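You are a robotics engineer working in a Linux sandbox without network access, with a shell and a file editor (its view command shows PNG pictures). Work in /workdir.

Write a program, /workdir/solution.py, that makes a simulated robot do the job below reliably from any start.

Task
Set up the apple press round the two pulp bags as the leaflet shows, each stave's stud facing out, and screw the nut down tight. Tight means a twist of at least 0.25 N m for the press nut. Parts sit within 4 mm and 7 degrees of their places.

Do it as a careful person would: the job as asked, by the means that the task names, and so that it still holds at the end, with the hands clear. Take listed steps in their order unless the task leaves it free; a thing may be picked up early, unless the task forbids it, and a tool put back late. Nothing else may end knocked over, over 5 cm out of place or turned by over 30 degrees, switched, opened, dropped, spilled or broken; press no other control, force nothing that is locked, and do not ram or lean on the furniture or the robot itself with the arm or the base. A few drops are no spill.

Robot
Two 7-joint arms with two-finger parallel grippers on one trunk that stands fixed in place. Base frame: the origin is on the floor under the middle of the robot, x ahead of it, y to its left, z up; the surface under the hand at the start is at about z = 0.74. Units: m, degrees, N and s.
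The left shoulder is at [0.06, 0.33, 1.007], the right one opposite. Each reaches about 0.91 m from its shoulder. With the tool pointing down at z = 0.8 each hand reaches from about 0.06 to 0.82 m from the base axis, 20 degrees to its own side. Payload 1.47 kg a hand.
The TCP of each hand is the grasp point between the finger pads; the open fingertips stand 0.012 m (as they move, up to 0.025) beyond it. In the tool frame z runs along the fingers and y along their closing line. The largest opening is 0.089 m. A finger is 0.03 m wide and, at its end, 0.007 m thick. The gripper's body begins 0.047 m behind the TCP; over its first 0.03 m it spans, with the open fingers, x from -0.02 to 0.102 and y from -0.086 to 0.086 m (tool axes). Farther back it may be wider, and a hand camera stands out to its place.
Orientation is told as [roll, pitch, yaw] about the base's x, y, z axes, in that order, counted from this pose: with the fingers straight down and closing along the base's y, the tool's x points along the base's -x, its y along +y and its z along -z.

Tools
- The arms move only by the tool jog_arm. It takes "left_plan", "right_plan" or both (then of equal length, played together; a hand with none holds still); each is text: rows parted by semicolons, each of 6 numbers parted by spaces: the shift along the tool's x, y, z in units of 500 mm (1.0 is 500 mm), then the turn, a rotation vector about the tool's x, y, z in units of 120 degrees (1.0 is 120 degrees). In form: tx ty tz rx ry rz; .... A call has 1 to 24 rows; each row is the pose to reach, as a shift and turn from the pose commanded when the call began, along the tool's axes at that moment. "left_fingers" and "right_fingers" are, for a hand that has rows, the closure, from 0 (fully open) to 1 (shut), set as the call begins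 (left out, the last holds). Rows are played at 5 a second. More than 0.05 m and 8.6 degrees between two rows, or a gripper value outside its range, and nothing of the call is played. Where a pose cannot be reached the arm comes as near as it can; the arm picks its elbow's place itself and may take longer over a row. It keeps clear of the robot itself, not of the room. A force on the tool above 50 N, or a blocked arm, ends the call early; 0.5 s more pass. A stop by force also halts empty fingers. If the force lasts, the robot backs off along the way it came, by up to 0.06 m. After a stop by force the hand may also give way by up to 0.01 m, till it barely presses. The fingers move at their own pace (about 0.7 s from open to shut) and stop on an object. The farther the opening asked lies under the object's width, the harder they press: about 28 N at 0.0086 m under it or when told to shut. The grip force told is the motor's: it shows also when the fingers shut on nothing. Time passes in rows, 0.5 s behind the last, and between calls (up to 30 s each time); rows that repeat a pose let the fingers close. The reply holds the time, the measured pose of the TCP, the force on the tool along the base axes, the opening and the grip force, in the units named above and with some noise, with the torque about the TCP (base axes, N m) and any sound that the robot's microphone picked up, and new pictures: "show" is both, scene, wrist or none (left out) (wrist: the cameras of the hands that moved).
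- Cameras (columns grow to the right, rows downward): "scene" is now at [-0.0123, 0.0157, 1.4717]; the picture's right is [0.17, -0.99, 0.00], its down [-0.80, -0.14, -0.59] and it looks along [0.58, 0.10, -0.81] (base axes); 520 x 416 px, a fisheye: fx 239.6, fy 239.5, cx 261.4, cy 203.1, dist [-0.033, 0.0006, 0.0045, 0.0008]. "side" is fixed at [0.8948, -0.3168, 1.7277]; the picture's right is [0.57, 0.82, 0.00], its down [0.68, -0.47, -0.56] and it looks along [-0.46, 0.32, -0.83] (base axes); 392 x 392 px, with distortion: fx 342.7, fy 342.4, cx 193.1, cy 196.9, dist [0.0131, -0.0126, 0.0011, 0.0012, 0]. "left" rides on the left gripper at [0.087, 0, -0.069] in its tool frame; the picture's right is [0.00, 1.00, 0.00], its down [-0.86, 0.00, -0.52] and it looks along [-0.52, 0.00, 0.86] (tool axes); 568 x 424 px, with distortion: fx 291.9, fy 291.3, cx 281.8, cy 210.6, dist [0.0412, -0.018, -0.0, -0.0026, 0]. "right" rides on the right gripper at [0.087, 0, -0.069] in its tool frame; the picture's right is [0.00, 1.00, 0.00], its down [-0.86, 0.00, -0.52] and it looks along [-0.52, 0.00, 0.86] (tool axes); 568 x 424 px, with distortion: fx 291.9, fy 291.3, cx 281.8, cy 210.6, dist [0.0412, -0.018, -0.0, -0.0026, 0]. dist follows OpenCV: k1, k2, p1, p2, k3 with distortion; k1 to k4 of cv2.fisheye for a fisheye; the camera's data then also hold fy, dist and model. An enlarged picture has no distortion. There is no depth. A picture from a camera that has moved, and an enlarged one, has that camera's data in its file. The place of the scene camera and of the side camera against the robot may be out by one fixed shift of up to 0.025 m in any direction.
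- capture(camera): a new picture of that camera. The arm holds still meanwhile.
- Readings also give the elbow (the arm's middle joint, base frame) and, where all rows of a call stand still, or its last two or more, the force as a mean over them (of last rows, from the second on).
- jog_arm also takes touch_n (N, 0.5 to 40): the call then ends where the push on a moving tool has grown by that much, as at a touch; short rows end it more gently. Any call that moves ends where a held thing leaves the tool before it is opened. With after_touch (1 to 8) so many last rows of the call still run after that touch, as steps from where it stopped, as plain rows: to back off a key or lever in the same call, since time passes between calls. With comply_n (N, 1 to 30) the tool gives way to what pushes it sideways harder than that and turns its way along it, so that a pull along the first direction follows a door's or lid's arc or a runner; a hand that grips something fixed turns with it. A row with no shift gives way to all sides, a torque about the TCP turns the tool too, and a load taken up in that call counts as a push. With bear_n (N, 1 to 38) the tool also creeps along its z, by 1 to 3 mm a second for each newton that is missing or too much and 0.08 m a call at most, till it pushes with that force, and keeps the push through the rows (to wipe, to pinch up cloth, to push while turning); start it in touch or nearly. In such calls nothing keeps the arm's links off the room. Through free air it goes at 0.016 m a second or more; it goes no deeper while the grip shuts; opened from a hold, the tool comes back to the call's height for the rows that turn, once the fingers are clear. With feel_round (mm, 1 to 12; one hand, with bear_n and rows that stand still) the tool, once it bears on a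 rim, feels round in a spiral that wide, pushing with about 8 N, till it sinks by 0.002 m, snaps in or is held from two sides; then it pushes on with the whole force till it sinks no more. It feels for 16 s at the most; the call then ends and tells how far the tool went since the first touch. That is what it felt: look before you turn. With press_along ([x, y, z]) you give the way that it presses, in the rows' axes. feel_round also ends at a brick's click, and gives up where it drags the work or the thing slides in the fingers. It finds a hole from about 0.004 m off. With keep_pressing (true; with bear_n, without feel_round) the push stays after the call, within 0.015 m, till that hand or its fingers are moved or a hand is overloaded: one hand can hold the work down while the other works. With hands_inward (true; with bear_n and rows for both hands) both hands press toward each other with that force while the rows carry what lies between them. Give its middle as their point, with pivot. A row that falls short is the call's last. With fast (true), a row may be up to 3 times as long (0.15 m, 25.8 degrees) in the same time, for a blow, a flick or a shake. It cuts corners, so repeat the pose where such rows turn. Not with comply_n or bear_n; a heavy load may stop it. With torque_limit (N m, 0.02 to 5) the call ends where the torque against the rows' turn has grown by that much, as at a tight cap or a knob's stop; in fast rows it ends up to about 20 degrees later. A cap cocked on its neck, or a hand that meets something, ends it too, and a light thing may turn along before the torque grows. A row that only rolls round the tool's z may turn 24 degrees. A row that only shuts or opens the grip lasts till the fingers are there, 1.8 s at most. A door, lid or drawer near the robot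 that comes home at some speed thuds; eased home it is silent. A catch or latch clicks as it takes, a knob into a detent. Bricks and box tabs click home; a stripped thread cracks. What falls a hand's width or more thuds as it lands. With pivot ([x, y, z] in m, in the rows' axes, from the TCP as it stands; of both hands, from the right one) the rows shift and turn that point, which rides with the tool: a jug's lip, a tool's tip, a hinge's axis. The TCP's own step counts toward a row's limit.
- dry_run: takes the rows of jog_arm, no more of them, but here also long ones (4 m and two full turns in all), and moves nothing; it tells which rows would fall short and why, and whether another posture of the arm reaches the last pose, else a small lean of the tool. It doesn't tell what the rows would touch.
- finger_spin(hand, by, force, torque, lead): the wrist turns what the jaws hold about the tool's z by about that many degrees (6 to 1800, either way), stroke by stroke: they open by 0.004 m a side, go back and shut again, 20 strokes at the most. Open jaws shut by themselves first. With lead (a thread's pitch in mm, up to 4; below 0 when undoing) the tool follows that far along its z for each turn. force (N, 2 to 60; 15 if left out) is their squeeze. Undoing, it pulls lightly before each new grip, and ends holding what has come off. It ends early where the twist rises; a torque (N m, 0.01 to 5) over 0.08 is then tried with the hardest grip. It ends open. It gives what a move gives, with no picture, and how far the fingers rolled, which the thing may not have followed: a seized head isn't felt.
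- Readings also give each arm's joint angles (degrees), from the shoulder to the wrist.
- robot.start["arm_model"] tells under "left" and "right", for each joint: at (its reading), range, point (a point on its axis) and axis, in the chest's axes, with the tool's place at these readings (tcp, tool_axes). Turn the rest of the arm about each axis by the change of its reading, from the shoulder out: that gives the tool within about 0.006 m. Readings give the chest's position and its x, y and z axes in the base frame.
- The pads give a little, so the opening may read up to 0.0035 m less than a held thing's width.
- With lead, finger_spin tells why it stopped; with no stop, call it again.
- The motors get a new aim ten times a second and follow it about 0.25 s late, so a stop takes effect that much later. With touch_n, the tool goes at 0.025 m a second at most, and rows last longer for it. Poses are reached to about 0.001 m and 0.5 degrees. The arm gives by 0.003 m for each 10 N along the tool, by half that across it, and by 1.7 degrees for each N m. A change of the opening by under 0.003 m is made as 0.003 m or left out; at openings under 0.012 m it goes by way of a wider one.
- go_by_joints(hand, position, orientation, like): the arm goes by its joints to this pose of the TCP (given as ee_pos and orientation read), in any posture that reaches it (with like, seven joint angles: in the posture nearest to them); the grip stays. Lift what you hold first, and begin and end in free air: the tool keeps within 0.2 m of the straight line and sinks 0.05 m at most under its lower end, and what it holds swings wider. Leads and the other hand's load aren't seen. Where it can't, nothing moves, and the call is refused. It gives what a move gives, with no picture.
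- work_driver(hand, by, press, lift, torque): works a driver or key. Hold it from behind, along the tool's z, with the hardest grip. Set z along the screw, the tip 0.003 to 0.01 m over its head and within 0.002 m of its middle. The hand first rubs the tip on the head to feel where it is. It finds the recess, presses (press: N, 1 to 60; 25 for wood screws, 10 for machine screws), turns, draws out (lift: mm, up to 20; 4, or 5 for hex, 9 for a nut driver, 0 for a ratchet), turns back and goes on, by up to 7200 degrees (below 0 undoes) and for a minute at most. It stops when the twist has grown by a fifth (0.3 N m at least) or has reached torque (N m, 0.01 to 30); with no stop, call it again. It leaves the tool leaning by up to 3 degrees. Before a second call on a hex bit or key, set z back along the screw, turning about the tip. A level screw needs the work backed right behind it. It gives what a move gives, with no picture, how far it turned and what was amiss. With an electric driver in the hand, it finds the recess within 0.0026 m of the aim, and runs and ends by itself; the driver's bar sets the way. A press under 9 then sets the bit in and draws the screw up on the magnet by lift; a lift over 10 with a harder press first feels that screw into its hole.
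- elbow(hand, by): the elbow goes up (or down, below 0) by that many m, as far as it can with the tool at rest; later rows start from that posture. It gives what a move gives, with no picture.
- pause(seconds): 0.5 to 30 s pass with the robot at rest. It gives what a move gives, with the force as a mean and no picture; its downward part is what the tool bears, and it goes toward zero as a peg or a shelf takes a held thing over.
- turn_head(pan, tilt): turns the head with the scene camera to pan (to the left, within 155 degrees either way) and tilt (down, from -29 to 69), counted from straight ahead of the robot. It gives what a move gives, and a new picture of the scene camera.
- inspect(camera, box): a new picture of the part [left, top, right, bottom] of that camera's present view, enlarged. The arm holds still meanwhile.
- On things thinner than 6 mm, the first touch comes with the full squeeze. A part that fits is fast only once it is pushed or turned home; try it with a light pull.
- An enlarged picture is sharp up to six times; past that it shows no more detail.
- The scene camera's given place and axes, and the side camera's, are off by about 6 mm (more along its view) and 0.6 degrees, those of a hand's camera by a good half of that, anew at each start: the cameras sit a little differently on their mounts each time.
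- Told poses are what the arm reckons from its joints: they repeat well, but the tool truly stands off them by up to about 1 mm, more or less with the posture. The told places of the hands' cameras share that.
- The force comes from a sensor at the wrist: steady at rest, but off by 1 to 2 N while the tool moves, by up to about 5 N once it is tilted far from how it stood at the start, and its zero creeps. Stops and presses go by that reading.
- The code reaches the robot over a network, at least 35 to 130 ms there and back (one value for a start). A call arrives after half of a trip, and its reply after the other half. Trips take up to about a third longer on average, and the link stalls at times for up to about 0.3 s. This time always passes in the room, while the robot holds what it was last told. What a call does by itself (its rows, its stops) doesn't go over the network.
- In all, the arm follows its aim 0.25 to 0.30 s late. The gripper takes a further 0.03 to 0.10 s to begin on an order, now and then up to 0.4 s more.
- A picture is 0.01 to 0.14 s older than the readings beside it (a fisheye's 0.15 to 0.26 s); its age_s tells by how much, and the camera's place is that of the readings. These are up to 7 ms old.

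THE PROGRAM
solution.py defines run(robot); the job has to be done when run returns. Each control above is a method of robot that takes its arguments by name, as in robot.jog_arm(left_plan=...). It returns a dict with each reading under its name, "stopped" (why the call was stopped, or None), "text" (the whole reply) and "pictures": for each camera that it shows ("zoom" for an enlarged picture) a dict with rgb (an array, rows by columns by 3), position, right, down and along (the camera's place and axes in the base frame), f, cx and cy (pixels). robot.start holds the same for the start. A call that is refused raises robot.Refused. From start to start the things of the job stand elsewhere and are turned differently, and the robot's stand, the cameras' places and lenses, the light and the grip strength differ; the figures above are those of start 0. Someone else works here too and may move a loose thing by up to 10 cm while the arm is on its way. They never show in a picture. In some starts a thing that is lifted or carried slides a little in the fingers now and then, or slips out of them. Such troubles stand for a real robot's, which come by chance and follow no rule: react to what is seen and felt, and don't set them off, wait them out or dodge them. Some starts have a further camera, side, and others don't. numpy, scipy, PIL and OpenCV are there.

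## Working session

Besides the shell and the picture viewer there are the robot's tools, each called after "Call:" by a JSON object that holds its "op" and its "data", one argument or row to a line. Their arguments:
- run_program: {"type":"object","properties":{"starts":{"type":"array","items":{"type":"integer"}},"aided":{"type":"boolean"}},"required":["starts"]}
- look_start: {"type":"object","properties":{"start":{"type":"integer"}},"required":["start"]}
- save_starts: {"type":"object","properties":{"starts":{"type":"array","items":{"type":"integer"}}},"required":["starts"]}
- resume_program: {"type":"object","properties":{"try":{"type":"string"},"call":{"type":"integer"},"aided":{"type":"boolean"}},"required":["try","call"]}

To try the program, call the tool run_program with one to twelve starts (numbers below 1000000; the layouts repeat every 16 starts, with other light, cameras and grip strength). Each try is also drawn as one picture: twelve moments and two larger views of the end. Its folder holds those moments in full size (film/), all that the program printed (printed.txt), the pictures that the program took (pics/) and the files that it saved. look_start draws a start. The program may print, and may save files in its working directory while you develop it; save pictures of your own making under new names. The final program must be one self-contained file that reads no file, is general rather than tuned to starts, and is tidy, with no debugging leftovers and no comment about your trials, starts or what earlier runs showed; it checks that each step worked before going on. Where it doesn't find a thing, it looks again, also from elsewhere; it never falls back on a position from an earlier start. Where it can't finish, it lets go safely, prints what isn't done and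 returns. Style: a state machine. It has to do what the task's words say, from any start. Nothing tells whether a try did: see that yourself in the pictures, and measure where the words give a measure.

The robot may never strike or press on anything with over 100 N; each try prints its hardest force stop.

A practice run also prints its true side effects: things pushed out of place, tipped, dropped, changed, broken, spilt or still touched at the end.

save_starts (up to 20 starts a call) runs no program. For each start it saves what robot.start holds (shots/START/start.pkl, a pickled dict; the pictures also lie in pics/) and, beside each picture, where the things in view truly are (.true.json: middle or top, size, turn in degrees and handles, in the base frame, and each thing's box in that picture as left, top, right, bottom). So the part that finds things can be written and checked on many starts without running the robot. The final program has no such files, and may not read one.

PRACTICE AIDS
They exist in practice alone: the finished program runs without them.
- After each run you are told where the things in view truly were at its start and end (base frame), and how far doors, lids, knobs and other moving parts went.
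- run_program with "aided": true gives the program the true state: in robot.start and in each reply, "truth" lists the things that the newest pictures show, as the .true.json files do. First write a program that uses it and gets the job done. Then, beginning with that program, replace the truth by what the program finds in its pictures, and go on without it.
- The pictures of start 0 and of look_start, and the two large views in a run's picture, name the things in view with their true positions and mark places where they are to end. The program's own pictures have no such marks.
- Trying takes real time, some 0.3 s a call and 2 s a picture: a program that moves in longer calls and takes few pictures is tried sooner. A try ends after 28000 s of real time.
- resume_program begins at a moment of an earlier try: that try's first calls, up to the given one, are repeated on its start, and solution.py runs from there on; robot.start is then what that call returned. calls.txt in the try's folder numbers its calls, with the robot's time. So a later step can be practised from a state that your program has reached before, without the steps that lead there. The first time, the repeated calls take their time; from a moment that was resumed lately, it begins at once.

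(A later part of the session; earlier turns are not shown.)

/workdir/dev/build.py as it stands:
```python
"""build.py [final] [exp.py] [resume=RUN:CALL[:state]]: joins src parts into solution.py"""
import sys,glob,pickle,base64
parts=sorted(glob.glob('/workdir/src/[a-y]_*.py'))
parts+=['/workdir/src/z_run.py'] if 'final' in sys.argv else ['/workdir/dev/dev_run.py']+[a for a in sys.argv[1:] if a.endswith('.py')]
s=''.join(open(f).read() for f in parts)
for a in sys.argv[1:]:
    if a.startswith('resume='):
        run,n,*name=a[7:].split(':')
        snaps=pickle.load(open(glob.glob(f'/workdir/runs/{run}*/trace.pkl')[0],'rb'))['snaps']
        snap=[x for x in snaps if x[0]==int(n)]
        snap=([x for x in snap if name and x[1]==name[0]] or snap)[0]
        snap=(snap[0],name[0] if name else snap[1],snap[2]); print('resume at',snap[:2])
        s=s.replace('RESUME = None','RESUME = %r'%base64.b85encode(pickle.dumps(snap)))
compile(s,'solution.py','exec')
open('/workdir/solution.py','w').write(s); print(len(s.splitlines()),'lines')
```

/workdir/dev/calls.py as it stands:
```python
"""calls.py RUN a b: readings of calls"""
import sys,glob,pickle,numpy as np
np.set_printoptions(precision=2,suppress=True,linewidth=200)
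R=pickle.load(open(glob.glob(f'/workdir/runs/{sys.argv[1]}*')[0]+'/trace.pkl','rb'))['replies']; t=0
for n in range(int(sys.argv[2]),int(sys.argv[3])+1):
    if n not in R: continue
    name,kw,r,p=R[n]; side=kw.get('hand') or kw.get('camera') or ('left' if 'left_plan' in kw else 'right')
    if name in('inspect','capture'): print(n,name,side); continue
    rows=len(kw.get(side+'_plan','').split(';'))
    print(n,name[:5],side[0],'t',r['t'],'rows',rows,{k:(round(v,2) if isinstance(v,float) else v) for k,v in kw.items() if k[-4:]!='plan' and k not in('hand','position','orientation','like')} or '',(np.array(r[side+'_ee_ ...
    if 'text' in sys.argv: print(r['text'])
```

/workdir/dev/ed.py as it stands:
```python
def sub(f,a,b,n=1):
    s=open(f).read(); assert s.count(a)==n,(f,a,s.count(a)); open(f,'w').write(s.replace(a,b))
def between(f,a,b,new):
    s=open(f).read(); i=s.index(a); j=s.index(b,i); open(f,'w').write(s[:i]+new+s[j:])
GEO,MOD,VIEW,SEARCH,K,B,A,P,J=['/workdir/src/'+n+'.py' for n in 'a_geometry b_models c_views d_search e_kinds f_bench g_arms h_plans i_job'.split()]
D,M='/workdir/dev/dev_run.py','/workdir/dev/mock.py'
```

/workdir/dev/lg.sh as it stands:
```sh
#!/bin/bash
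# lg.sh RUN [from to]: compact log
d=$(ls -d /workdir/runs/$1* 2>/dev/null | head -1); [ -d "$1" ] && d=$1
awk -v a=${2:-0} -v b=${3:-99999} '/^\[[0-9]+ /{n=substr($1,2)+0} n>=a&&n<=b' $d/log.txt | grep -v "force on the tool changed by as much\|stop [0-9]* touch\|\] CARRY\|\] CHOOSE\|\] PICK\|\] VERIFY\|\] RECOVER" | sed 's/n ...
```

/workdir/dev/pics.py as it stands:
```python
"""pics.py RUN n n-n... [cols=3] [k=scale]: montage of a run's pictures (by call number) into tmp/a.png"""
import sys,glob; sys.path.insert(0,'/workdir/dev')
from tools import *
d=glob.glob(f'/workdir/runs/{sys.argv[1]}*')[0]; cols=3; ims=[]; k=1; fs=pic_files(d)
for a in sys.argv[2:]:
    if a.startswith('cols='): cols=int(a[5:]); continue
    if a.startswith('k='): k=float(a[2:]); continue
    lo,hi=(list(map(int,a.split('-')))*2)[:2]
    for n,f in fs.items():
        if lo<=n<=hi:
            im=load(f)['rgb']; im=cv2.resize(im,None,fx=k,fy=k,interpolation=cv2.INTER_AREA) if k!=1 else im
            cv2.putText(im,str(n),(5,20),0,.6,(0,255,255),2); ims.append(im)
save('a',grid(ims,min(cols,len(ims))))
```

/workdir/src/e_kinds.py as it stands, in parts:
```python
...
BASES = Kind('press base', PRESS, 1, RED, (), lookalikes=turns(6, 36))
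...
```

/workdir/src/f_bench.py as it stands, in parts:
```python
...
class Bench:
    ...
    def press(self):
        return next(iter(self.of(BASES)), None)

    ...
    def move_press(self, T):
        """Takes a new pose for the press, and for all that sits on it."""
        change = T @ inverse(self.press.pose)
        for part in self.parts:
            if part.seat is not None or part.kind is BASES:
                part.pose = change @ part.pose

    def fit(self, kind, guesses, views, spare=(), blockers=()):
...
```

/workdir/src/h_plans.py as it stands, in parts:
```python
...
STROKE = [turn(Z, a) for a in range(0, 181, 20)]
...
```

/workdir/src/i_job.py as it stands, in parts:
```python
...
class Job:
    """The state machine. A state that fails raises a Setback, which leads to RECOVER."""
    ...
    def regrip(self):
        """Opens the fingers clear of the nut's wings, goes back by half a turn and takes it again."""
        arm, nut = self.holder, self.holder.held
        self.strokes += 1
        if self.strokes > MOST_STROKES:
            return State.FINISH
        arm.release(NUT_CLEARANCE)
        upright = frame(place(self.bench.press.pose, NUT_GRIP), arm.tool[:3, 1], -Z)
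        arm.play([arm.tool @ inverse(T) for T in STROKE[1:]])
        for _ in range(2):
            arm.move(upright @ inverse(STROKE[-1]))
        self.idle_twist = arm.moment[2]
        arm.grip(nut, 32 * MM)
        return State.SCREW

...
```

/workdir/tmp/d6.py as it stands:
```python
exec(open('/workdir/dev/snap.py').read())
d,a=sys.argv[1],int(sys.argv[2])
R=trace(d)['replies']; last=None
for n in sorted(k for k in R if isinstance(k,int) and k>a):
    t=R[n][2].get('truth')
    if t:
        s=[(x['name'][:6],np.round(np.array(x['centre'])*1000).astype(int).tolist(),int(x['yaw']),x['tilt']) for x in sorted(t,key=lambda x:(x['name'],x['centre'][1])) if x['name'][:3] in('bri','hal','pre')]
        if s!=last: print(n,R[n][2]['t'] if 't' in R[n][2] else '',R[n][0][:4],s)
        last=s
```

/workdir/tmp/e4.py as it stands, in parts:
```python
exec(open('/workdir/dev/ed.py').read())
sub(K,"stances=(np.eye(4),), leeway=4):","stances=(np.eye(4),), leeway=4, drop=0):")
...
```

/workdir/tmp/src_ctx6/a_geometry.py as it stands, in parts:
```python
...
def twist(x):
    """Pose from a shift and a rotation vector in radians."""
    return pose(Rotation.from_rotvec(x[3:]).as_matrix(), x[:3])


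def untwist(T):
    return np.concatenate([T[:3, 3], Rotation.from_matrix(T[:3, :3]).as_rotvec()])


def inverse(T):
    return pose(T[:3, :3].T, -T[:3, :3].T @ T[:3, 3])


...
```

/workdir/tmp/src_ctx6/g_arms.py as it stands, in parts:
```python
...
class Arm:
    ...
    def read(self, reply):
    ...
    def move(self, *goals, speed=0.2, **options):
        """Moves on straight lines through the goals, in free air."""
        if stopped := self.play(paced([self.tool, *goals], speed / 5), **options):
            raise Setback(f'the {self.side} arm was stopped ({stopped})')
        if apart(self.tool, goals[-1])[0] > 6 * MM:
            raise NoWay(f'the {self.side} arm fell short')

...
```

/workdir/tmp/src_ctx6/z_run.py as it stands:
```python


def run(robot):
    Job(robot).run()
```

Call:
{"op": "resume_program", "data": {
  "try": "014_start0",
  "call": 444,
  "aided": true
}}

```text
start 0: the program ran to its end; ended at 1185 s after 209 calls; force stops 0; side effects: none; picture: runs/018_start0/film.png
truly, at the start (base frame, m): pulp bag middle [0.353, 0.3, 0.784], turned 92.0 degrees; half plate middle [0.303, 0.46, 0.761], turned -116.0 degrees; pulp bag middle [0.356, 0.218, 0.784], turned -88.0 degrees; half plate middle [0.607, -0.177, 0.761], turned 3.0 degrees; stave middle [0.501, 0.514, 0.746], turned 130.0 degrees; stave middle [0.471, 0.278, 0.746], turned -21.0 degrees; stave middle [0.389, 0.399, 0.746], turned 171.0 degrees; stave middle [0.332, 0.376, 0.75], turned -13.0 degrees; stave middle [0.629, 0.168, 0.746], turned 159.0 degrees; stave middle [0.597, -0.288, 0.746], turned 174.0 degrees; stave middle [0.437, -0.445, 0.746], turned 49.0 degrees; stave middle [0.382, -0.443, 0.746], turned 45.0 degrees; stave middle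 [0.442, -0.191, 0.759], turned 76.0 degrees; stave middle [0.426, -0.374, 0.748], turned 80.0 degrees; press hoop middle [0.397, -0.186, 0.748], turned 85.0 degrees; bridge block middle [0.269, 0.107, 0.752], turned -85.0 degrees
truly, at the end (base frame, m): pulp bag middle [0.488, 0.079, 0.816], turned 91.0 degrees; half plate middle [0.485, 0.018, 0.877], turned -90.0 degrees; pulp bag middle [0.486, 0.019, 0.816], turned -90.0 degrees; half plate middle [0.485, 0.079, 0.877], turned 91.0 degrees; stave middle [0.486, 0.115, 0.832], turned 179.0 degrees; stave middle [0.546, 0.071, 0.832], turned 109.0 degrees; stave middle [0.447, -0.002, 0.832], turned -36.0 degrees; stave middle [0.485, -0.015, 0.832], turned 0.0 degrees; stave middle [0.423, 0.07, 0.832], turned -108.0 degrees; stave middle [0.523, 0.102, 0.832], turned 144.0 degrees; stave middle [0.547, 0.031, 0.832], turned 73.0 degrees; stave middle [0.524, -0.002, 0.832], turned 36.0 degrees; stave middle [0.423, 0.03, 0.832], turned -71.0 degrees; stave middle [0.446, 0.103, 0.832], turned -144.0 degrees; press hoop middle [0.484, 0.049, 0.801], turned 92.0 degrees; bridge block middle [0.486, 0.049, 0.91], turned -90.0 degrees
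SCREW: the nut left the left hand
SURVEY: the press base is not in sight
SURVEY: the press base is not in sight
SURVEY: the press base is not in sight
```

```bash
cd /workdir; W=200 dev/lg.sh 018_start0 | grep -v "REGRIP\|SCREW\|ease\|refit\|grip" | head -120; OMP_NUM_THREADS=1 python3 tmp/d6.py 018_start0 458 | sed "s/'//g" | cut -c1-130
```

```text
[444 t=830,1] LOOK Pick l bridge at [269 108 752] tip [0 0 31] z [-0. -0. -1.] o0.049 way 2
[453 t=847,1] SEAT Placing l bridge at [269 108 873] tip [485 49 928] z [-0. 0. -1.] o0.05 seat 0
 load bridge q 0.919 n 137 [0.2 0.2 -0.2 0.2 0. 0.4]
 press press base q 0.758 n 133 [0.2 -0.3 0.1 -0. 0. 0.1]
 feel True [0.5 -0. -5.5 0. 0.2 0.2] [-0.2 0.3 1. ] [0.02 0.01 0. ]
 seated bridge True q 0.903 n 115 [0.1 -0.6 0.4 -0.1 -0. -0.1]
[462 t=861,2] LOOK Pick l washer at [264 -10 744] tip [0 0 26] z [-0. 0. -1.] o0.045 way 2
[470 t=875,2] SEAT Placing l washer at [264 -11 864] tip [485 50 953] z [0. 0.01 -1. ] o0.046 seat 0
 load washer q 0.678 n 58 [0.1 2.2 -1.4 2.1 -0. -0. ]
 press press base q 0.742 n 125 [-0.2 -0.1 0. -0. -0. 0. ]
 feel True [-0.5 -0.3 -5.8 0.2 0.2 -0. ] [-0.4 1.1 1.1] [-0.05 0. 0. ]
 seated washer True q 0.783 n 42 [0.5 0.3 -0.3 -0.2 0. 0. ]
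[479 t=888,2] LOOK Pick l nut at [257 -92 752] tip [0 0 29] z [0. 0. -1.] o0.039 way 2
[487 t=901,2] SEAT Placing l nut at [258 -92 872] tip [485 50 972] z [0. 0.01 -1. ] o0.04 seat 0
 load nut q 0.773 n 110 [0.1 0.4 -0.5 -0.6 0. 0.1]
 press press base q 0.77 n 200 [0.1 0.6 -0. -0. -0. 0. ]
 feel True [-0.5 0.1 -3. -0.2 0.2 -0. ] [-1.8 -0.4 -3.4] [-0.04 0.01 0. ]
 stroke 200.111 [484.1 50.3 970.1] [-2.7 0.7 1.3] [-0.05 0. 0.03] 30.0
 stroke 199.211 [485.4 50.1 962.5] [-0.6 2.7 1.7] [-0.07 -0.03 0. ] 30.0
 stroke 198.112 [485.4 50.3 961.7] [-0.2 1.4 3.3] [-0.06 0. 0.04] 30.0
 stroke 197.312 [484.7 50. 962.3] [-0.9 0.9 3.3] [-0.04 0.03 0.03] 30.0
 stroke 196.313 [484.7 50.3 961.7] [-0.7 0.6 3. ] [-0.03 0.04 0.03] 30.0
 stroke 195.515 [485. 50.1 961.9] [-0.1 0.8 3. ] [0. 0.01 0.02] 30.0
 stroke 194.421 [484.3 50.2 961.5] [-0.6 0.1 3.1] [0.03 0.04 0.03] 30.0
 stroke 193.74 [485.2 50. 961.5] [-2.6 3.8 4.1] [0. 0.06 0.04] 30.0
 stroke 192.597 [484.7 50.4 961.6] [-0.2 0.9 3.3] [0. 0.05 0.03] 30.0
 stroke 191.663 [485.4 50.3 961.6] [-0.2 0.7 3.3] [-0.17 0.04 0.03] 30.0
 stroke 191.463 [485.5 50.1 962.6] [-1.5 3.3 2. ] [-0.11 0.02 0.03] 30.0
 stroke 191.555 [485.5 50.1 964.1] [-0.9 0.5 3.5] [-0.08 0.05 0.05] 30.0
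 stop 566 stopped in row 3 (left hand): the held thing left the tool; the commanded pose is now the measured one
 SETBACK the nut left the left hand
[568 t=1069,3] SURVEY 
 found press:1 leafl:1 rack:2 bag:2 tray:1 bridg:1 hoop:1 washe:1 nut:0 half :2 stave:10 MISSING nut
[576 t=1081,7] SURVEY 
 SETBACK the press base is not in sight
[603 t=1122,9] SURVEY 
 SETBACK the press base is not in sight
[628 t=1154,12] SURVEY 
 SETBACK the press base is not in sight
END 653 1184.4 14.251
459 857.5 jog_ [(bridge, [485, 49, 910], -90, 0), (half p, [485, 18, 877], -90, 0), (half p, [485, 79, 877], 91, 0), (press , [484
494 916.6 jog_ [(bridge, [486, 49, 910], -90, 0), (half p, [485, 18, 877], -90, 0), (half p, [485, 79, 877], 91, 0), (press , [484
```

```bash
cd /workdir && python3 dev/calls.py 018_start0 547 568 | cut -c1-200 | sed 's/jog_a l //; s/  */ /g'; python3 dev/pics.py 018_start0 569-576 k=0.8 cols=3
```

```text
547 t 1026.2 rows 1 {'left_fingers': 1.0} [484.6 50.2 962.7] [ -0.2 0. 178.3] F [-0.3 1. 0.3] M [-0.05 0. -0.01] w 0.03 
548 t 1031.5 rows 23 {'bear_n': 3, 'torque_limit': 0.25} [485.4 50.3 961.6] [-0.1 0.1 -1.7] F [-0.2 0.7 3.3] M [-0.17 0.04 0.03] w 0.03 
549 t 1032.8 rows 1 {'left_fingers': 0.19} [485.9 50.8 961.1] [ 0. 0.3 -1.7] F [-0.1 0.4 0.2] M [-0.05 0.01 -0.01] w 0.0722 
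550 t 1035.2 rows 9 [485.4 49.6 961.2] [ 0.1 0.1 178.6] F [0. 0.2 0.5] M [-0.02 0.02 -0.01] w 0.0722 
551 t 1036.3 rows 2 [485.2 51.3 963.5] [ 0. 0.1 178.3] F [0. 0.3 0.2] M [-0.04 0.01 -0.01] w 0.0722 
552 t 1037.4 rows 2 [484.6 49.9 963.2] [ 0.1 -0.4 177.8] F [-0.2 0.3 0.2] M [-0.04 0. 0. ] w 0.0722 
553 t 1038.8 rows 1 {'left_fingers': 1.0} [484.6 50.4 963.3] [ 0.1 -0.4 177.9] F [-0.5 2. 0.7] M [-0.02 0.02 0.04] w 0.03 
554 t 1044.1 rows 23 {'bear_n': 3, 'torque_limit': 0.25} [485.5 50.1 962.6] [ 0.2 -0.5 -2. ] F [-1.5 3.3 2. ] M [-0.11 0.02 0.03] w 0.03 
555 t 1045.6 rows 1 {'left_fingers': 0.19} [485.4 49.9 961.4] [ 0.1 -0.4 -1.8] F [-0.3 0.3 0.2] M [-0.03 -0.02 -0.01] w 0.0722 
556 t 1048.0 rows 9 [485.6 48.9 961.3] [ -0.1 0.5 178.1] F [0.1 0.7 0.4] M [-0.1 0.04 0. ] w 0.0722 
557 t 1049.3 rows 3 [485.4 50.9 965.3] [ 0. 0. 177.9] F [-0.3 0.3 0.3] M [-0.03 -0.02 0. ] w 0.0722 
558 t 1050.4 rows 2 [484.5 50.3 965.4] [ -0.1 0. 178.4] F [-0.2 0.2 0.4] M [-0.02 0. 0. ] w 0.0722 
559 t 1051.7 rows 1 {'left_fingers': 1.0} [484.5 50.1 965.5] [ 0. 0. 178.4] F [ 0.1 -0.6 0.4] M [-0.11 0.02 0.03] w 0.03 
560 t 1057.0 rows 23 {'bear_n': 3, 'torque_limit': 0.25} [485.5 50.1 964.1] [ 0.4 -0.2 -1.8] F [-0.9 0.5 3.5] M [-0.08 0.05 0.05] w 0.03 
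561 t 1058.3 rows 1 {'left_fingers': 0.19} [486.1 50.6 962.9] [ 0.4 -0.1 -1.4] F [0. 0.3 0.2] M [-0.03 0.02 0. ] w 0.0718 
562 t 1060.8 rows 9 [485.6 49.5 962.3] [ -0.5 0.1 178.7] F [-0.2 0.4 -0.1] M [-0.05 -0.01 -0.01] w 0.0718 
563 t 1062.2 rows 4 [485.7 51. 970.9] [ -0.1 0.1 178.5] F [0. 0.4 0.3] M [-0.05 0.03 0. ] w 0.0718 
564 t 1063.3 rows 2 [484.4 49.7 970.6] [ -0.1 0.1 178.5] F [-0.1 0.4 0.3] M [-0.04 0.01 0. ] w 0.0718 
565 t 1064.6 rows 1 {'left_fingers': 1.0} [484.5 50.2 970.6] [ -0.1 0.1 178.5] F [0.2 0.2 0.6] M [-0.01 0.02 0. ] w 0.03 
566 t 1065.8 rows 23 {'bear_n': 3, 'torque_limit': 0.25} [485.3 50.1 984.9] [ 0.2 0.1 166.1] F [-0.3 0.2 -0.3] M [-0.02 -0.02 -0.01] w 0.0 stopped in row 3 (left hand): the held thing lef
567 pause r t 1067.0 rows 1 {'seconds': 0.5} [ 320.8 -510.3 1067.7] [ -6. 30.3 177.4] F [0.2 1.1 0.3] M [-0.1 0.02 -0.03] w 0.078 
568 t 1068.9 rows 6 [ 485.4 49.8 1015.2] [ 0.2 0.2 166.1] F [0.1 0.6 0.1] M [-0.07 0.04 -0.01] w 0.0 
```

View /workdir/tmp/a.png

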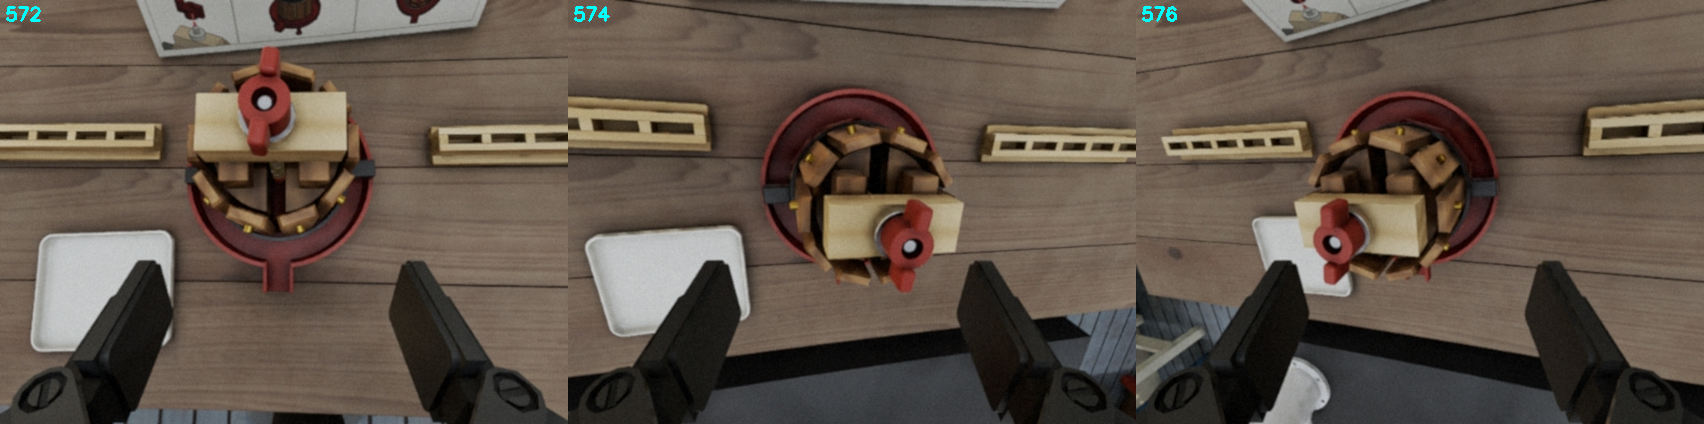

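```bash
cd /workdir && cat > tmp/e5.py <<'E'
exec(open('/workdir/dev/ed.py').read())
sub(B,"""        change = T @ inverse(self.press.pose)
        for part in self.parts:
            if part.seat is not None or part.kind is BASES:
                part.pose = change @ part.pose
""","""        change, self.press.pose = T @ inverse(self.press.pose), T
        for part in self.parts:
            if part.seat is not None:
                part.pose = change @ part.pose
""")
sub(J,"""        for _ in range(2):
            arm.move(upright @ inverse(STROKE[-1]))
""","""        arm.move(upright @ inverse(STROKE[-1]))
""")
E
python3 tmp/e5.py; cat > exp/off.py <<'E'


_look = Job.look


def _look2(self):
    self.__dict__.setdefault('strokes', 0)
    for part in self.bench.parts:
        part.pose = twist(untwist(part.pose))
    return _look(self)


Job.look = _look2
STOP_AFTER = lambda job, name: job.setbacks > 1
E
python3 dev/build.py exp/off.py resume=014_start0:444:look
```

```text
resume at (444, 'look')
2329 lines
```

Call:
{"op": "resume_program", "data": {
  "try": "014_start0",
  "call": 444,
  "aided": true
}}

```text
start 0: the program ran to its end; ended at 1061 s after 115 calls; force stops 0; side effects: none; picture: runs/019_start0/film.png
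truly, at the start (base frame, m): pulp bag middle [0.353, 0.3, 0.784], turned 92.0 degrees; half plate middle [0.303, 0.46, 0.761], turned -116.0 degrees; pulp bag middle [0.356, 0.218, 0.784], turned -88.0 degrees; half plate middle [0.607, -0.177, 0.761], turned 3.0 degrees; stave middle [0.501, 0.514, 0.746], turned 130.0 degrees; stave middle [0.471, 0.278, 0.746], turned -21.0 degrees; stave middle [0.389, 0.399, 0.746], turned 171.0 degrees; stave middle [0.332, 0.376, 0.75], turned -13.0 degrees; stave middle [0.629, 0.168, 0.746], turned 159.0 degrees; stave middle [0.597, -0.288, 0.746], turned 174.0 degrees; stave middle [0.437, -0.445, 0.746], turned 49.0 degrees; stave middle [0.382, -0.443, 0.746], turned 45.0 degrees; stave middle [0.442, -0.191, 0.759], turned 76.0 degrees; stave middle [0.426, -0.374, 0.748], turned 80.0 degrees; press hoop middle [0.397, -0.186, 0.748], turned 85.0 degrees; bridge block middle [0.269, 0.107, 0.752], turned -85.0 degrees
truly, at the end (base frame, m): pulp bag middle [0.487, 0.079, 0.816], turned 91.0 degrees; half plate middle [0.485, 0.018, 0.877], turned -90.0 degrees; pulp bag middle [0.486, 0.019, 0.816], turned -90.0 degrees; half plate middle [0.485, 0.079, 0.877], turned 91.0 degrees; stave middle [0.486, 0.115, 0.832], turned 179.0 degrees; stave middle [0.546, 0.07, 0.832], turned 109.0 degrees; stave middle [0.447, -0.002, 0.832], turned -37.0 degrees; stave middle [0.485, -0.015, 0.832], turned 0.0 degrees; stave middle [0.423, 0.07, 0.832], turned -108.0 degrees; stave middle [0.523, 0.102, 0.832], turned 144.0 degrees; stave middle [0.547, 0.031, 0.832], turned 73.0 degrees; stave middle [0.523, -0.002, 0.832], turned 36.0 degrees; stave middle [0.423, 0.03, 0.832], turned -72.0 degrees; stave middle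 [0.446, 0.103, 0.832], turned -144.0 degrees; press hoop middle [0.484, 0.049, 0.801], turned 92.0 degrees; bridge block middle [0.485, 0.049, 0.91], turned -90.0 degrees
The press is set up and the nut is tight.
```

```bash
cd /workdir; W=200 dev/lg.sh 019_start0 486 | grep -v "REGRIP\|SCREW\|ease\|refit\|grip" | head -120; OMP_NUM_THREADS=1 python3 tmp/d6.py 019_start0 458 | sed "s/'//g" | cut -c1-130
```

```text
[487 t=899,2] SEAT Placing l nut at [258 -93 873] tip [484 50 971] z [0. -0. -1.] o0.04 seat 0
 load nut q 0.794 n 110 [0. 0.8 -0.5 -0.4 -0. 0.1]
 press press base q 0.781 n 208 [0.1 0.2 0. 0. -0. 0.1]
 feel True [-0.5 -0.2 -3.5 0.1 -0.2 0.1] [0.4 0.3 0.5] [-0.03 0.1 -0.01]
 stroke 200.098 [485.2 50. 969. ] [-4.5 2.2 1.5] [-0.04 0.07 0.03] 30.0
 stroke 199.398 [484.6 50.3 961.3] [-0.4 0.5 2.9] [-0.02 0.03 0.03] 30.0
 stroke 198.199 [485.2 50.2 961.4] [-0.4 -0.9 2.3] [-0.05 0.07 0.02] 30.0
 stroke 197.198 [484.7 50.2 961.8] [-0.7 -0.5 3.1] [0.03 -0.01 0.03] 30.0
 stroke 196.598 [485.6 50.4 961.8] [-0.3 0.1 2.8] [-0.02 -0.01 0.02] 30.0
 stroke 195.898 [484.6 50.1 961.7] [-0.3 0.3 3.1] [0. 0.05 0.04] 30.0
 stroke 195.099 [485.2 50.3 961.7] [-2.5 3.8 3.8] [0. 0.08 0.03] 30.0
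 stroke 194.096 [485. 50.2 961.1] [0.4 0. 1. ] [-0.01 0.01 -0.01] 30.0
 stroke 193.299 [485.9 50.3 962. ] [-2.3 3.2 2.6] [-0.01 -0.02 0.02] 30.0
 stroke 192.391 [485. 50.3 961.4] [-0.1 0.6 3.2] [-0.07 0.07 0.02] 30.0
 stroke 191.3 [484.9 50.4 962. ] [2.8 0.2 2.4] [0.03 0.01 0.03] 30.0
 stroke 190.2 [485.5 49.8 961.5] [-3.5 1. 3.6] [-0.07 0.04 0.07] 30.0
 stop 554 stopped in row 6 (left hand): the torque grew by the amount asked; the commanded pose is now the measured one
 snug 35.4 [485. 50.1 961.6] [0.7 0.7 1. ] [-0.04 -0.03 -0.26] 27.7
[554 t=1052,3] TIGHTEN 
 creep -45.3 [484.9 50.2 961.6] [-0.5 0.1 0.2] [0.01 -0.03 0.41] 27.7 0.41
 creep -51.4 [484.9 50.2 961.6] [-1. 0.2 0.9] [-0.06 0.11 0.47] 28.5 0.47
[556 t=1055,3] CHECK_NUT 
[558 t=1058,3] FINISH 
END 559 1061.0 2.88
459 855.5 jog_ [(bridge, [484, 50, 910], -90, 0), (half p, [485, 18, 877], -90, 0), (half p, [485, 79, 877], 91, 0), (press , [484
460 856.6 jog_ [(bridge, [484, 49, 910], -90, 0), (half p, [485, 18, 877], -90, 0), (half p, [485, 79, 877], 91, 0), (press , [484
476 882.1 jog_ [(bridge, [485, 49, 910], -90, 0), (half p, [485, 18, 877], -90, 0), (half p, [485, 79, 877], 91, 0), (press , [484
```

```bash
cd /workdir && W=200 dev/lg.sh 014_start0 386 410; python3 dev/calls.py 014_start0 396 410 | cut -c1-150 | sed 's/jog_a l //; s/  */ /g'; W=200 dev/lg.sh 014_start5 330 380 | grep -A22 "LOOK Pick . hoop"
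```

```text
[386 t=728,91] LOOK Pick l hoop at [397 -186 748] tip [0 91 26] z [-0. 0. -1.] o0.027 way 2
 refit hoop True q 0.722 c 0.515 n 170 [0.1 -0.2 -0.3 0. -0. 0.1]
 ease [0. 0.3 0.6 -0.2 0.1 -0. ] [-0.3 0.3 0.5]
 grip 17.9 [-0.3 0.1 0.5] [-0.5 0.9 0.2]
[393 t=739,92] SEAT Placing l hoop at [398 -186 868] tip [485 141 887] z [-0. 0. -1.] o0.028 seat 0
 load hoop q 0.636 n 140 [-0.1 -0.3 -0.6 0.9 0.3 0.1]
 press press base q 0.691 n 105 [-0.3 -0.4 0. 0. -0. 0. ]
 feel False [-0. -0.2 -0.3 -0.1 -0.1 -0.1] [0.2 0.1 -2.3] [0.22 0.05 0.01]
 settle 124.699 150.2 [0.2 0.1] [-0.1 0.1 -2.4 0.23 0. 0. ]
 settle 123.899 149.4 [0.2 0.1] [-0.1 0.3 -2.6 0.2 -0.01 0. ]
 settle 123.0 148.5 [0.2 -0. ] [-0.3 0. -2.6 0.25 -0.04 0.01]
 settle 122.759 148.1 [0.1 0.1] [-0.2 0.1 -1.3 0.22 0.02 0. ]
 settle 122.379 148.2 [0.4 0.2] [-0.1 0. 0.2 0.21 0.06 0. ]
 settle 122.059 148.2 [0.6 0.3] [0. 0.3 0.4 0.11 0.09 0. ]
 settle 122.059 148.2 [0.6 0.3] [0. 0.3 0.4 0.12 0.08 0. ]
 settle 122.0 148.3 [0.7 0.3] [0.1 0.5 0.3 0.01 0.05 0.01]
 seated hoop True q 0.789 n 96 [-0.2 -0.1 0.6 0.2 -0. -0.2]
396 t 744.2 rows 5 [484.9 141. 932.2] [ 0.1 0. 89.9] F [ 0.3 0.3 -2.1] M [0.21 0.07 0.01] w 0.0179 
397 inspect left
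398 t 746.1 rows 3 [484.6 141.1 931.6] [-0.1 0.8 89.8] F [-0.1 0.4 -2.5] M [0.19 0.01 0. ] w 0.0179 
399 t 749.6 rows 14 {'touch_n': 3} [484.7 141.3 891.8] [-0.1 0.8 89.8] F [ 0.2 0.1 -2.3] M [0.22 0.05 0.01] w 0.0179 
400 t 751.1 rows 4 [484.8 141.1 892. ] [-0.2 0.8 89.8] F [ 0.1 0.1 -2.2] M [0.22 0.03 0. ] w 0.0179 
401 t 752.5 rows 4 [484.6 141.2 890.2] [-0.1 0.8 89.8] F [ 0. 0.2 -2. ] M [0.21 0.03 0. ] w 0.0179 
402 t 754.0 rows 4 [484.5 141.3 889.4] [-0.1 0.8 89.8] F [ 0. 0.4 -2.2] M [0.18 0.02 0. ] w 0.0179 
403 t 755.5 rows 4 [484.6 140.7 888.5] [-0.2 0.8 89.8] F [-0.2 0.1 -2.2] M [ 0.23 -0.01 0.01] w 0.0179 
404 t 757.0 rows 4 [484.7 140.8 888.1] [-0.1 0.9 89.8] F [-0.1 0.2 -0.9] M [0.2 0.05 0. ] w 0.0179 
405 t 758.5 rows 4 [484.7 140.9 888.2] [ 0. 0.6 89.7] F [0. 0.1 0.6] M [0.19 0.09 0. ] w 0.0179 
406 t 760.0 rows 4 [484.6 140.9 888.2] [ 0.1 0.4 89.7] F [0.1 0.4 0.8] M [0.09 0.12 0. ] w 0.0179 
407 t 761.5 rows 4 [484.6 141. 888.2] [ 0.1 0.4 89.7] F [0.1 0.4 0.8] M [0.1 0.11 0. ] w 0.0179 
408 t 762.9 rows 4 [484.6 141. 888.3] [ 0.1 0.3 89.8] F [0.2 0.6 0.7] M [-0.01 0.08 0.01] w 0.0179 
409 t 764.0 rows 1 {'left_fingers': 0.69} [484. 140.5 887.5] [ 0.2 -0.2 89.8] F [-0.2 0.6 0.2] M [-0.09 -0.01 0. ] w 0.0277 
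410 t 766.4 rows 8 [484.1 140.9 947.9] [ 0.2 -0.2 89.8] F [0. 0.4 0.2] M [-0.05 0.02 -0.01] w 0.0277 
[342 t=658,108] LOOK Pick r hoop at [402 -138 748] tip [0 91 26] z [-0. 0. -1.] o0.027 way 2
 refit hoop True q 0.809 c 0.676 n 245 [-0.1 -0.1 -0.7 -0.1 -0. -0. ]
 ease [0.3 -0.4 -0.1 -0.1 0. 0.4] [-0.4 -0.9 0. ]
 grip 18.0 [0.1 -1.1 0.2] [-0.4 0.9 0.9]
[349 t=670,108] SEAT Placing r hoop at [403 -138 866] tip [484 191 887] z [0. 0. -1.] o0.028 seat 0
 load hoop q 0.754 n 86 [-0.3 0.1 0.8 -0.6 -0.5 0.1]
 press press base q 0.824 n 291 [-0.1 -0.2 -0. -0. -0. 0.1]
 feel False [-0. -0. 0.1 -0.1 0. -0.1] [-0.4 -0.5 -2.6] [0.32 -0.06 0. ]
 settle 124.512 151.8 [0.1 -0.1] [-0.2 -0.1 -2.5 0.25 -0.02 0.01]
 settle 123.812 151.1 [0.1 -0.1] [-0.2 -0.1 -2.8 0.25 -0.04 0.01]
 settle 123.171 150.3 [-0. -0.1] [-0.6 -0.2 -2.4 0.23 -0.09 0. ]
 settle 122.349 149.0 [-0.3 -0.2] [-0.1 -0.1 -0.7 -0.04 -0.1 0.01]
 settle 122.249 148.9 [-0.3 -0.2] [0.2 -0.1 -0.6 -0.07 -0.06 0.02]
 settle 122.249 148.9 [-0.3 -0.2] [0. 0. -0.9 -0.07 -0.08 0.03]
 settle 122.127 148.3 [-0.6 -0.3] [0. 0. -1.4 0.02 0. -0.01]
 settle 121.987 148.0 [-0.7 -0.4] [-0.1 0.1 -0.9 -0.06 -0.06 -0.01]
 settle 121.987 148.0 [-0.7 -0.4] [0.1 -0.2 -0.7 -0.03 -0.03 0. ]
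 settle 121.987 148.0 [-0.7 -0.4] [-0.1 0.1 -0.9 -0.05 -0.07 0.01]
 settle 121.992 148.0 [-0.7 -0.7] [0. 0.4 1.8 -0.08 0.09 0.01]
 settle 121.889 147.9 [-0.7 -0.5] [0.1 0.2 0.3 -0.01 0.04 0.02]
 seated hoop True q 0.791 n 167 [-0. -1.4 0.2 -0.1 -0.1 -0.1]
[371 t=703,110] LOOK Pick r half plate at [382 -379 761] tip [19 0 49] z [0. -0. -1.] o0.077 way 2
 refit half plate True q 0.79 c 0.912 n 202 [1.1 -0.5 -1.6 0. -0. 0.2]
```

```bash
cd /workdir && cat dev/mock.py dev/mocks.sh; for n in 18 19 20 23 31; do echo "== $n"; tail -n 4 tmp/m$n.out | cut -c1-250; done
```

```text
"""mock.py START [opts]: runs the program against a crude stand-in for the robot, built from my own models"""
import sys,os; sys.path.insert(0,'/workdir/dev')
exec(compile(open('/workdir/dev/lib.py').read(),'/workdir/dev/lib.py','exec'))
exec(compile(open('/workdir/dev/dev_run.py').read(),'/workdir/dev/dev_run.py','exec'))
KN={k.name:k for k in KINDS}; NM={'pulp bag':'bag','press hoop':'hoop','bridge block':'bridge','press':'press base'}
def world(s):
    lab=pickle.load(open('/workdir/tmp/lab.pkl','rb'))[s]; det=pickle.load(open(f'/workdir/tmp/det{s}.pkl','rb'))
    ps=[Part(KN[NM.get(n,n)],T) for n,T in lab]+[Part(KN[n],T) for n,T in det if n in('rack','tray','washer','nut')]
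    P=ps[0].pose
    L=pickle.load(open('/workdir/tmp/leaf.pkl','rb'))[s]
    if s in (17,22,27,31,24): L=on_table(P[0,3]+(.2 if s!=31 else .17),P[1,3],3)
    ps.append(Part(LEAFLETS,L))
    if not any(p.kind is WASHERS for p in ps): ps.append(Part(WASHERS,on_table(P[0,3]-.215,P[1,3]-.075,0)))
    return ps
def decal(o,z): return prism(o,z-1,z+.05)
COL={'press base':(150,45,40),'nut':(150,45,40),'leaflet':(225,225,220),'washer':(220,220,222),'tray':(215,215,210),'rack':(240,215,150),'bag':(238,208,135),'bridge':(240,218,160),'hoop':(55,55,58),'stave':(205,150,88),'half plate':(190,135,75)}
def planes_of(pieces): return [(p*MM,np.unique(ConvexHull(p*MM).equations.round(6)+0.,axis=0)) for p in pieces]
DRAW={k.name:[(a,b,COL[k.name]) for a,b in planes_of([p/MM for p in k.shape.pieces])] for k in KINDS}
DRAW['stave'][1]=(*DRAW['stave'][1][:2],(190,165,40)); DRAW['press base'][0]=(*DRAW['press base'][0][:2],(200,200,205))
for n,ps,c in (('press base',[decal(turned(rectangle(56.7,67.4,-15.3,15.3),a),52) for a in SOCKET_ANGLES],(70,20,18)),('press base',[box(-48,48,-6,6,36,44)],(175,60,50)),
    ('rack',[decal(rectangle(-5.5,5.5,y-19,y+19),28) for y in range(-96,97,48)],(170,125,70)),('bridge',[decal(circle(8,16),24)],(80,65,40)),('washer',[decal(circle(7.6,16),10)],(70,65,60)),('nut',[decal(circle(7.4,16),20.5)],(50,20,20))):
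    DRAW[n]+=[(a,b,c) for a,b in planes_of(ps)]
LIGHT=unit([.3,.45,1])
def render(things,C,f,c,size=(568,424)):
    u,v=np.meshgrid((np.arange(size[0])-c[0])/f,(np.arange(size[1])-c[1])/f); D=np.dstack([u,v,np.ones_like(u)]).astype(np.float32)
    dz=D@C[2,:3].astype(np.float32); Zb=np.where(dz<-1e-3,(TABLE-C[2,3])/np.minimum(dz,-1e-3),9).astype(np.float32)
    im=np.empty(D.shape,np.float32); im[:]=(128,104,84)
    for pieces,T in things:
        A=inverse(C)@T; shade=(T[:3,:3].T@LIGHT)
        for pts,pl,col in pieces:
            q=place(A,pts)
            if q[:,2].max()<.01: continue
            if q[:,2].min()<.01: x0,y0,x1,y1=0,0,*size
            else:
                p=q[:,:2]/q[:,2:]*f+c; x0,y0=np.maximum(p.min(0).astype(int),0); x1,y1=np.minimum(p.max(0).astype(int)+2,size)
            if x1<=x0 or y1<=y0: continue
            n=(pl[:,:3]@A[:3,:3].T); d=(pl[:,3]-n@A[:3,3]).astype(np.float32); n=n.astype(np.float32)
            R=D[y0:y1,x0:x1]; en=np.zeros(R.shape[:2],np.float32); lv=en+9; k=np.zeros(R.shape[:2],np.int16)
            for i in range(len(n)):
                r=R[...,0]*n[i,0]+R[...,1]*n[i,1]+n[i,2]
                with np.errstate(all='ignore'): t=-d[i]/r
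                if d[i]>0:
                    t=np.where(r<0,t,99); m=t>en; en=np.where(m,t,en); k[m]=i
                else: lv=np.minimum(lv,np.where(r>0,t,99))
            hit=(en<lv)&(en<Zb[y0:y1,x0:x1]+1e-5)&(en>0)
            Zb[y0:y1,x0:x1][hit]=en[hit]; im[y0:y1,x0:x1][hit]=(.82+.2*pl[:,:3]@shade)[k[hit],None]*np.array(col)
    return np.clip(cv2.GaussianBlur(im,(0,0),.6),0,255).astype(np.uint8)
@functools.cache
def hand_draw(w): return [(a,b,(25,25,25)) for a,b in planes_of(finger_pieces(w))]
FLOOR=Solids([prism(circle(102,24),29,36),*ring(99,102.3,36,54,24)]); FLOOR_NUT=Solids([prism(circle(7,12),30,203)])
class Mock:
    class Refused(Exception): pass
    def __init__(s,n,opts):
        s.start=pickle.load(open(f'/workdir/shots/{n%16}/start.pkl','rb')); s.parts=world(n); s.t=0; s.opts=opts; s.rng=np.random.default_rng(int(opts.get('seed',0)))
        s.ch={k:Chain(s.start,k) for k in('left','right')}; s.q={k:np.radians(s.start[k+'_joint angles']) for k in s.ch}
        s.T={k:tool_of(s.start,k) for k in s.ch}; s.w={k:FULL_OPENING for k in s.ch}; s.hold={k:None for k in s.ch}
        s.mount={k:Camera(s.start['pictures'][k],s.T[k]).mount for k in s.ch}; s.hits=0; s.spun=0
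    def reply(s,stopped=None,pics=None):
        r=dict(t=s.t,stopped=stopped,text='',pictures=pics or {})
        for k in s.ch:
            r.update({k+'_ee_pos':s.T[k][:3,3].copy(),k+'_orientation':Rotation.from_matrix((s.T[k]@DOWN)[:3,:3]).as_euler('xyz',degrees=True),k+'_joint angles':np.degrees(s.q[k]),k+'_opening':s.w[k],k+'_contact_force':np.zeros(3),k+'_moment':np.zeros(3),k+'_gripper_force':28.*bool(s.hold[k])})
            h=s.hold[k]
            if h and h[0].kind is HOOPS:
                F=-2.6*Z*np.clip((h[0].pose[2,3]-TABLE-.1215)/.001,0,1); r[k+'_contact_force']=F; r[k+'_moment']=np.cross(h[0].middle-s.T[k][:3,3],F)
            if h and h[0].kind is NUTS: r[k+'_moment']=Z*np.clip((s.spun-900)*.01,0,9)
        return r
    def room(s,k,T,spare=None):
        h=s.hold[k]; o='left' if k=='right' else 'right'
        th=[p for p in s.parts if not(h and p is h[0]) and p is not spare]
        r=Mover(s.w[k],[p.body for p in th]+[(gripper(whole_mm(s.w[o])),s.T[o])]).room(T,.002)
        if h:
            P=s.parts[0]; near=np.linalg.norm((T@h[1])[:2,3]-P.pose[:2,3])<.075
            r=min(r,gap(h[0].shape,T@h[1],[((FLOOR_NUT if h[0].kind is NUTS else FLOOR) if p is P and near else p.shape,p.pose) for p in th],min(.002,place(T@h[1],h[0].shape.corners)[:,2].min()-TABLE)))
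        return r
    def put(s,k,T):
        s.T[k]=T
        if s.hold[k]: s.hold[k][0].pose=T@s.hold[k][1]
    def fingers(s,k,w):
        if s.hold[k] and w<=s.w[k]: return
        s.hold[k]=None
        if w<s.w[k]:
            g=np.mgrid[-.014:.0141:.002,-s.w[k]/2:s.w[k]/2:.0005,fingertip(s.w[k])-.036:fingertip(s.w[k]):.002].reshape(3,-1).T
            for p in s.parts:
                if np.linalg.norm(p.middle-s.T[k][:3,3])>.15 or not p.kind.grasps: continue
                y=g[p.shape.distance(place(inverse(p.pose)@s.T[k],g))<0,1]
                if len(y) and np.ptp(y)>w:
                    p.pose=shift(-s.T[k][:3,1]*(y.max()+y.min())/2)@p.pose; w=np.ptp(y)+.0005; s.hold[k]=(p,inverse(s.T[k])@p.pose); break
        s.w[k]=w
    def jog_arm(s,**a):
        k='left' if 'left_plan' in a else 'right'; base=s.T[k]; rows=[np.array(r.split(),float) for r in a[k+'_plan'].split(';')]
        Ts=[base@twist(r*np.repeat([.5,np.radians(120)],3)) for r in rows]
        for A,B in zip([base]+Ts,Ts):
            d,an=apart(A,B); roll=abs(untwist(inverse(A)@B)[3:5]).max()<1e-3
            if d>.05 or an>(24 if roll else 8.6): raise s.Refused('row too long %.3f %.1f'%(d,an))
        if k+'_fingers' in a: s.fingers(k,(1-a[k+'_fingers'])*FULL_OPENING); s.t+=.4
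        drag=None
        if 'bear_n' in a and not s.hold[k]: drag=min(s.parts,key=lambda p:gap(gripper(0),base,[p.body],.01))
        s.t+=.5; r0=s.room(k,base,drag)
        for T in Ts:
            s.t+=.2; q,ok=s.ch[k].solve(T[None],s.q[k][None],8,.649)
            if not ok[0]: note('   MOCK fell short'); return s.reply()
            r=s.room(k,T,drag)
            if 'touch_n' in a and r<min(r0,0)-.0002:
                for U in line(s.T[k],T,.0004):
                    s.put(k,U)
                    if s.room(k,U)<min(r0,0)-.0002: break
                return s.reply('touch')
            if r<min(r0,0)-.0015: note('   MOCK COLLISION jog',r); s.hits+=1
            if drag: drag.pose=shift(T[:3,3]-s.T[k][:3,3])@drag.pose
            if s.hold[k] and s.hold[k][0].kind is NUTS and apart(s.T[k],T)[0]<.002: s.spun+=np.degrees(untwist(inverse(s.T[k])@T)[5])
            s.q[k]=q[0]; s.put(k,T)
            if s.spun>900+100*a.get('torque_limit',99): return s.reply('torque')
        return s.reply()
    def go_by_joints(s,hand,position,orientation,like):
        k=hand; T=pose(Rotation.from_euler('xyz',orientation,degrees=True).as_matrix(),position)@DOWN
        q,ok=s.ch[k].solve(T[None],np.radians(like)[None],8,.649)
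        if not ok[0]: raise s.Refused('out of reach')
        r=min(s.room(k,U) for U in s.ch[k].forward(np.linspace(s.q[k],q[0],25))[0])
        if r<0: note('   MOCK COLLISION swing',r); s.hits+=1
        s.t+=1.3+abs(q[0]-s.q[k]).max()*.6; s.q[k]=q[0]; s.put(k,T); return s.reply()
    def pause(s,seconds): s.t+=seconds; return s.reply()
    def shot(s,k,f,c):
        C=s.T[k]@s.mount[k]; th=[(DRAW[p.kind.name],p.pose) for p in s.parts]+[(hand_draw(whole_mm(s.w[j])),s.T[j]) for j in s.ch]
        pic=dict(rgb=render(th,C,f,c),f=f,cx=c[0],cy=c[1]); s.t+=.15
        if 'pics' in s.opts: cv2.imwrite('p%04d.jpg'%len(LOG),pic['rgb'][...,::-1])
        return pic
    def capture(s,camera): p=s.start['pictures'][camera]; return s.reply(pics={camera:s.shot(camera,p['f'],np.array([p['cx'],p['cy']]))})
    def inspect(s,camera,box):
        p=s.start['pictures'][camera]; z=568/(box[2]-box[0])
        return s.reply(pics={'zoom':s.shot(camera,p['f']*z,(np.array([p['cx'],p['cy']])+.5-box[:2])*z-.5)})
if __name__=='__main__':
    n=int(sys.argv[1]); opts=dict((a.split('=')+[1])[:2] for a in sys.argv[2:])
    d=f'/workdir/tmp/mock/{n}'; os.system(f'rm -rf {d}; mkdir -p {d}'); os.chdir(d)
    m=Mock(n,opts)
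    if 'prof' in opts:
        import cProfile,pstats; pr=cProfile.Profile(); pr.enable()
    job=run(m)
    if 'prof' in opts: pr.disable(); pstats.Stats(pr).sort_stats('cumtime').print_stats(45)
    P=m.parts[0].pose; err=[]
    for p in m.parts:
        if p.kind.seats:
            e=min((apart(P@T,p.pose) for g in p.kind.seats for T in g),key=lambda e:e[0]*1000+e[1]*(p.kind not in(NUTS,WASHERS)))
            if e[0]>.003 or e[1]>5 and p.kind not in(NUTS,WASHERS): err.append((p.kind.name,np.round(e,3)))
    print('MOCK',n,'t %.0f cpu %.0f'%(m.t,time.process_time()),'hits',m.hits,'bad',err,'states',{k:sum(s[1]==k for s in SNAPS) for k in('survey','drag','set_down','hand_over','recover')})
#!/bin/bash
# mocks.sh n n ...: runs mock episodes two at a time in the background on a frozen copy of the sources
cd /workdir; export OMP_NUM_THREADS=1
rm -rf tmp/frozen; cp -r src tmp/frozen; export SRC=/workdir/tmp/frozen
( printf '%s\n' "$@" | nice xargs -P 2 -I{} sh -c 'python3 dev/mock.py {} > "tmp/m$(echo {} | cut -d" " -f1).out" 2>&1' ) > /dev/null 2>&1 &
== 18
SEAT: the hoop stopped 24 mm over its seat
SEAT: the hoop stopped 24 mm over its seat
Not done: 1 x hoop not set, 2 x half plate not set, 1 x bridge not set, 1 x washer not set, 1 x nut not set, nut not tight.
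MOCK 18 t 870 cpu 211 hits 0 bad [('half plate', array([ 0.44, 43.09])), ('half plate', array([0.45, 6.29])), ('hoop', array([ 0.3, 30.1])), ('bridge', array([ 0.24, 11.79])), ('washer', array([  0.28, 149.99])), ('nut', array([  0.32, 143.89]))] sta
== 19
SEAT: the stave stopped -5 mm over its seat
SEAT: the stave stopped -5 mm over its seat
Not done: 1 x stave not set, 5 x stave not set, 1 x hoop not set, 2 x half plate not set, 1 x bridge not set, 1 x washer not set, 1 x nut not set, nut not tight.
MOCK 19 t 691 cpu 141 hits 46 bad [('half plate', array([ 0.48, 66.64])), ('half plate', array([ 0.5 , 41.01])), ('stave', array([  0.21, 141.63])), ('stave', array([  0.23, 149.85])), ('stave', array([0.01, 4.47])), ('stave', array([  0.36, 102.06])
== 20
SEAT: the hoop stopped 25 mm over its seat
SEAT: the hoop stopped 25 mm over its seat
Not done: 1 x hoop not set, 2 x half plate not set, 1 x bridge not set, 1 x washer not set, 1 x nut not set, nut not tight.
MOCK 20 t 869 cpu 263 hits 3 bad [('half plate', array([ 0.47, 24.84])), ('half plate', array([ 0.48, 11.96])), ('hoop', array([ 0.31, 60.25])), ('bridge', array([ 0.3 , 13.79])), ('washer', array([ 0.27, 59.75])), ('nut', array([  0.3 , 166.04]))] s
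== 23
PICK: the left hand missed the stave
LOOK: the stave has less room than it seemed
Not done: 1 x stave not set, 1 x hoop not set, 2 x half plate not set, 1 x bridge not set, 1 x washer not set, 1 x nut not set, nut not tight.
MOCK 23 t 829 cpu 153 hits 0 bad [('half plate', array([ 0.5 , 82.33])), ('half plate', array([ 0.47, 82.02])), ('stave', array([  0.35, 121.05])), ('hoop', array([ 0.29, 87.77])), ('bridge', array([ 0.26, 10.07])), ('nut', array([0.3 , 4.72])), ('wa
== 31
HAND_OVER: the stave cannot be made out in the right hand
SEAT: the hoop stopped 24 mm over its seat
The press is set up and the nut is tight.
MOCK 31 t 912 cpu 370 hits 0 bad [] states {'survey': 3, 'drag': 0, 'set_down': 3, 'hand_over': 20, 'recover': 11}
```

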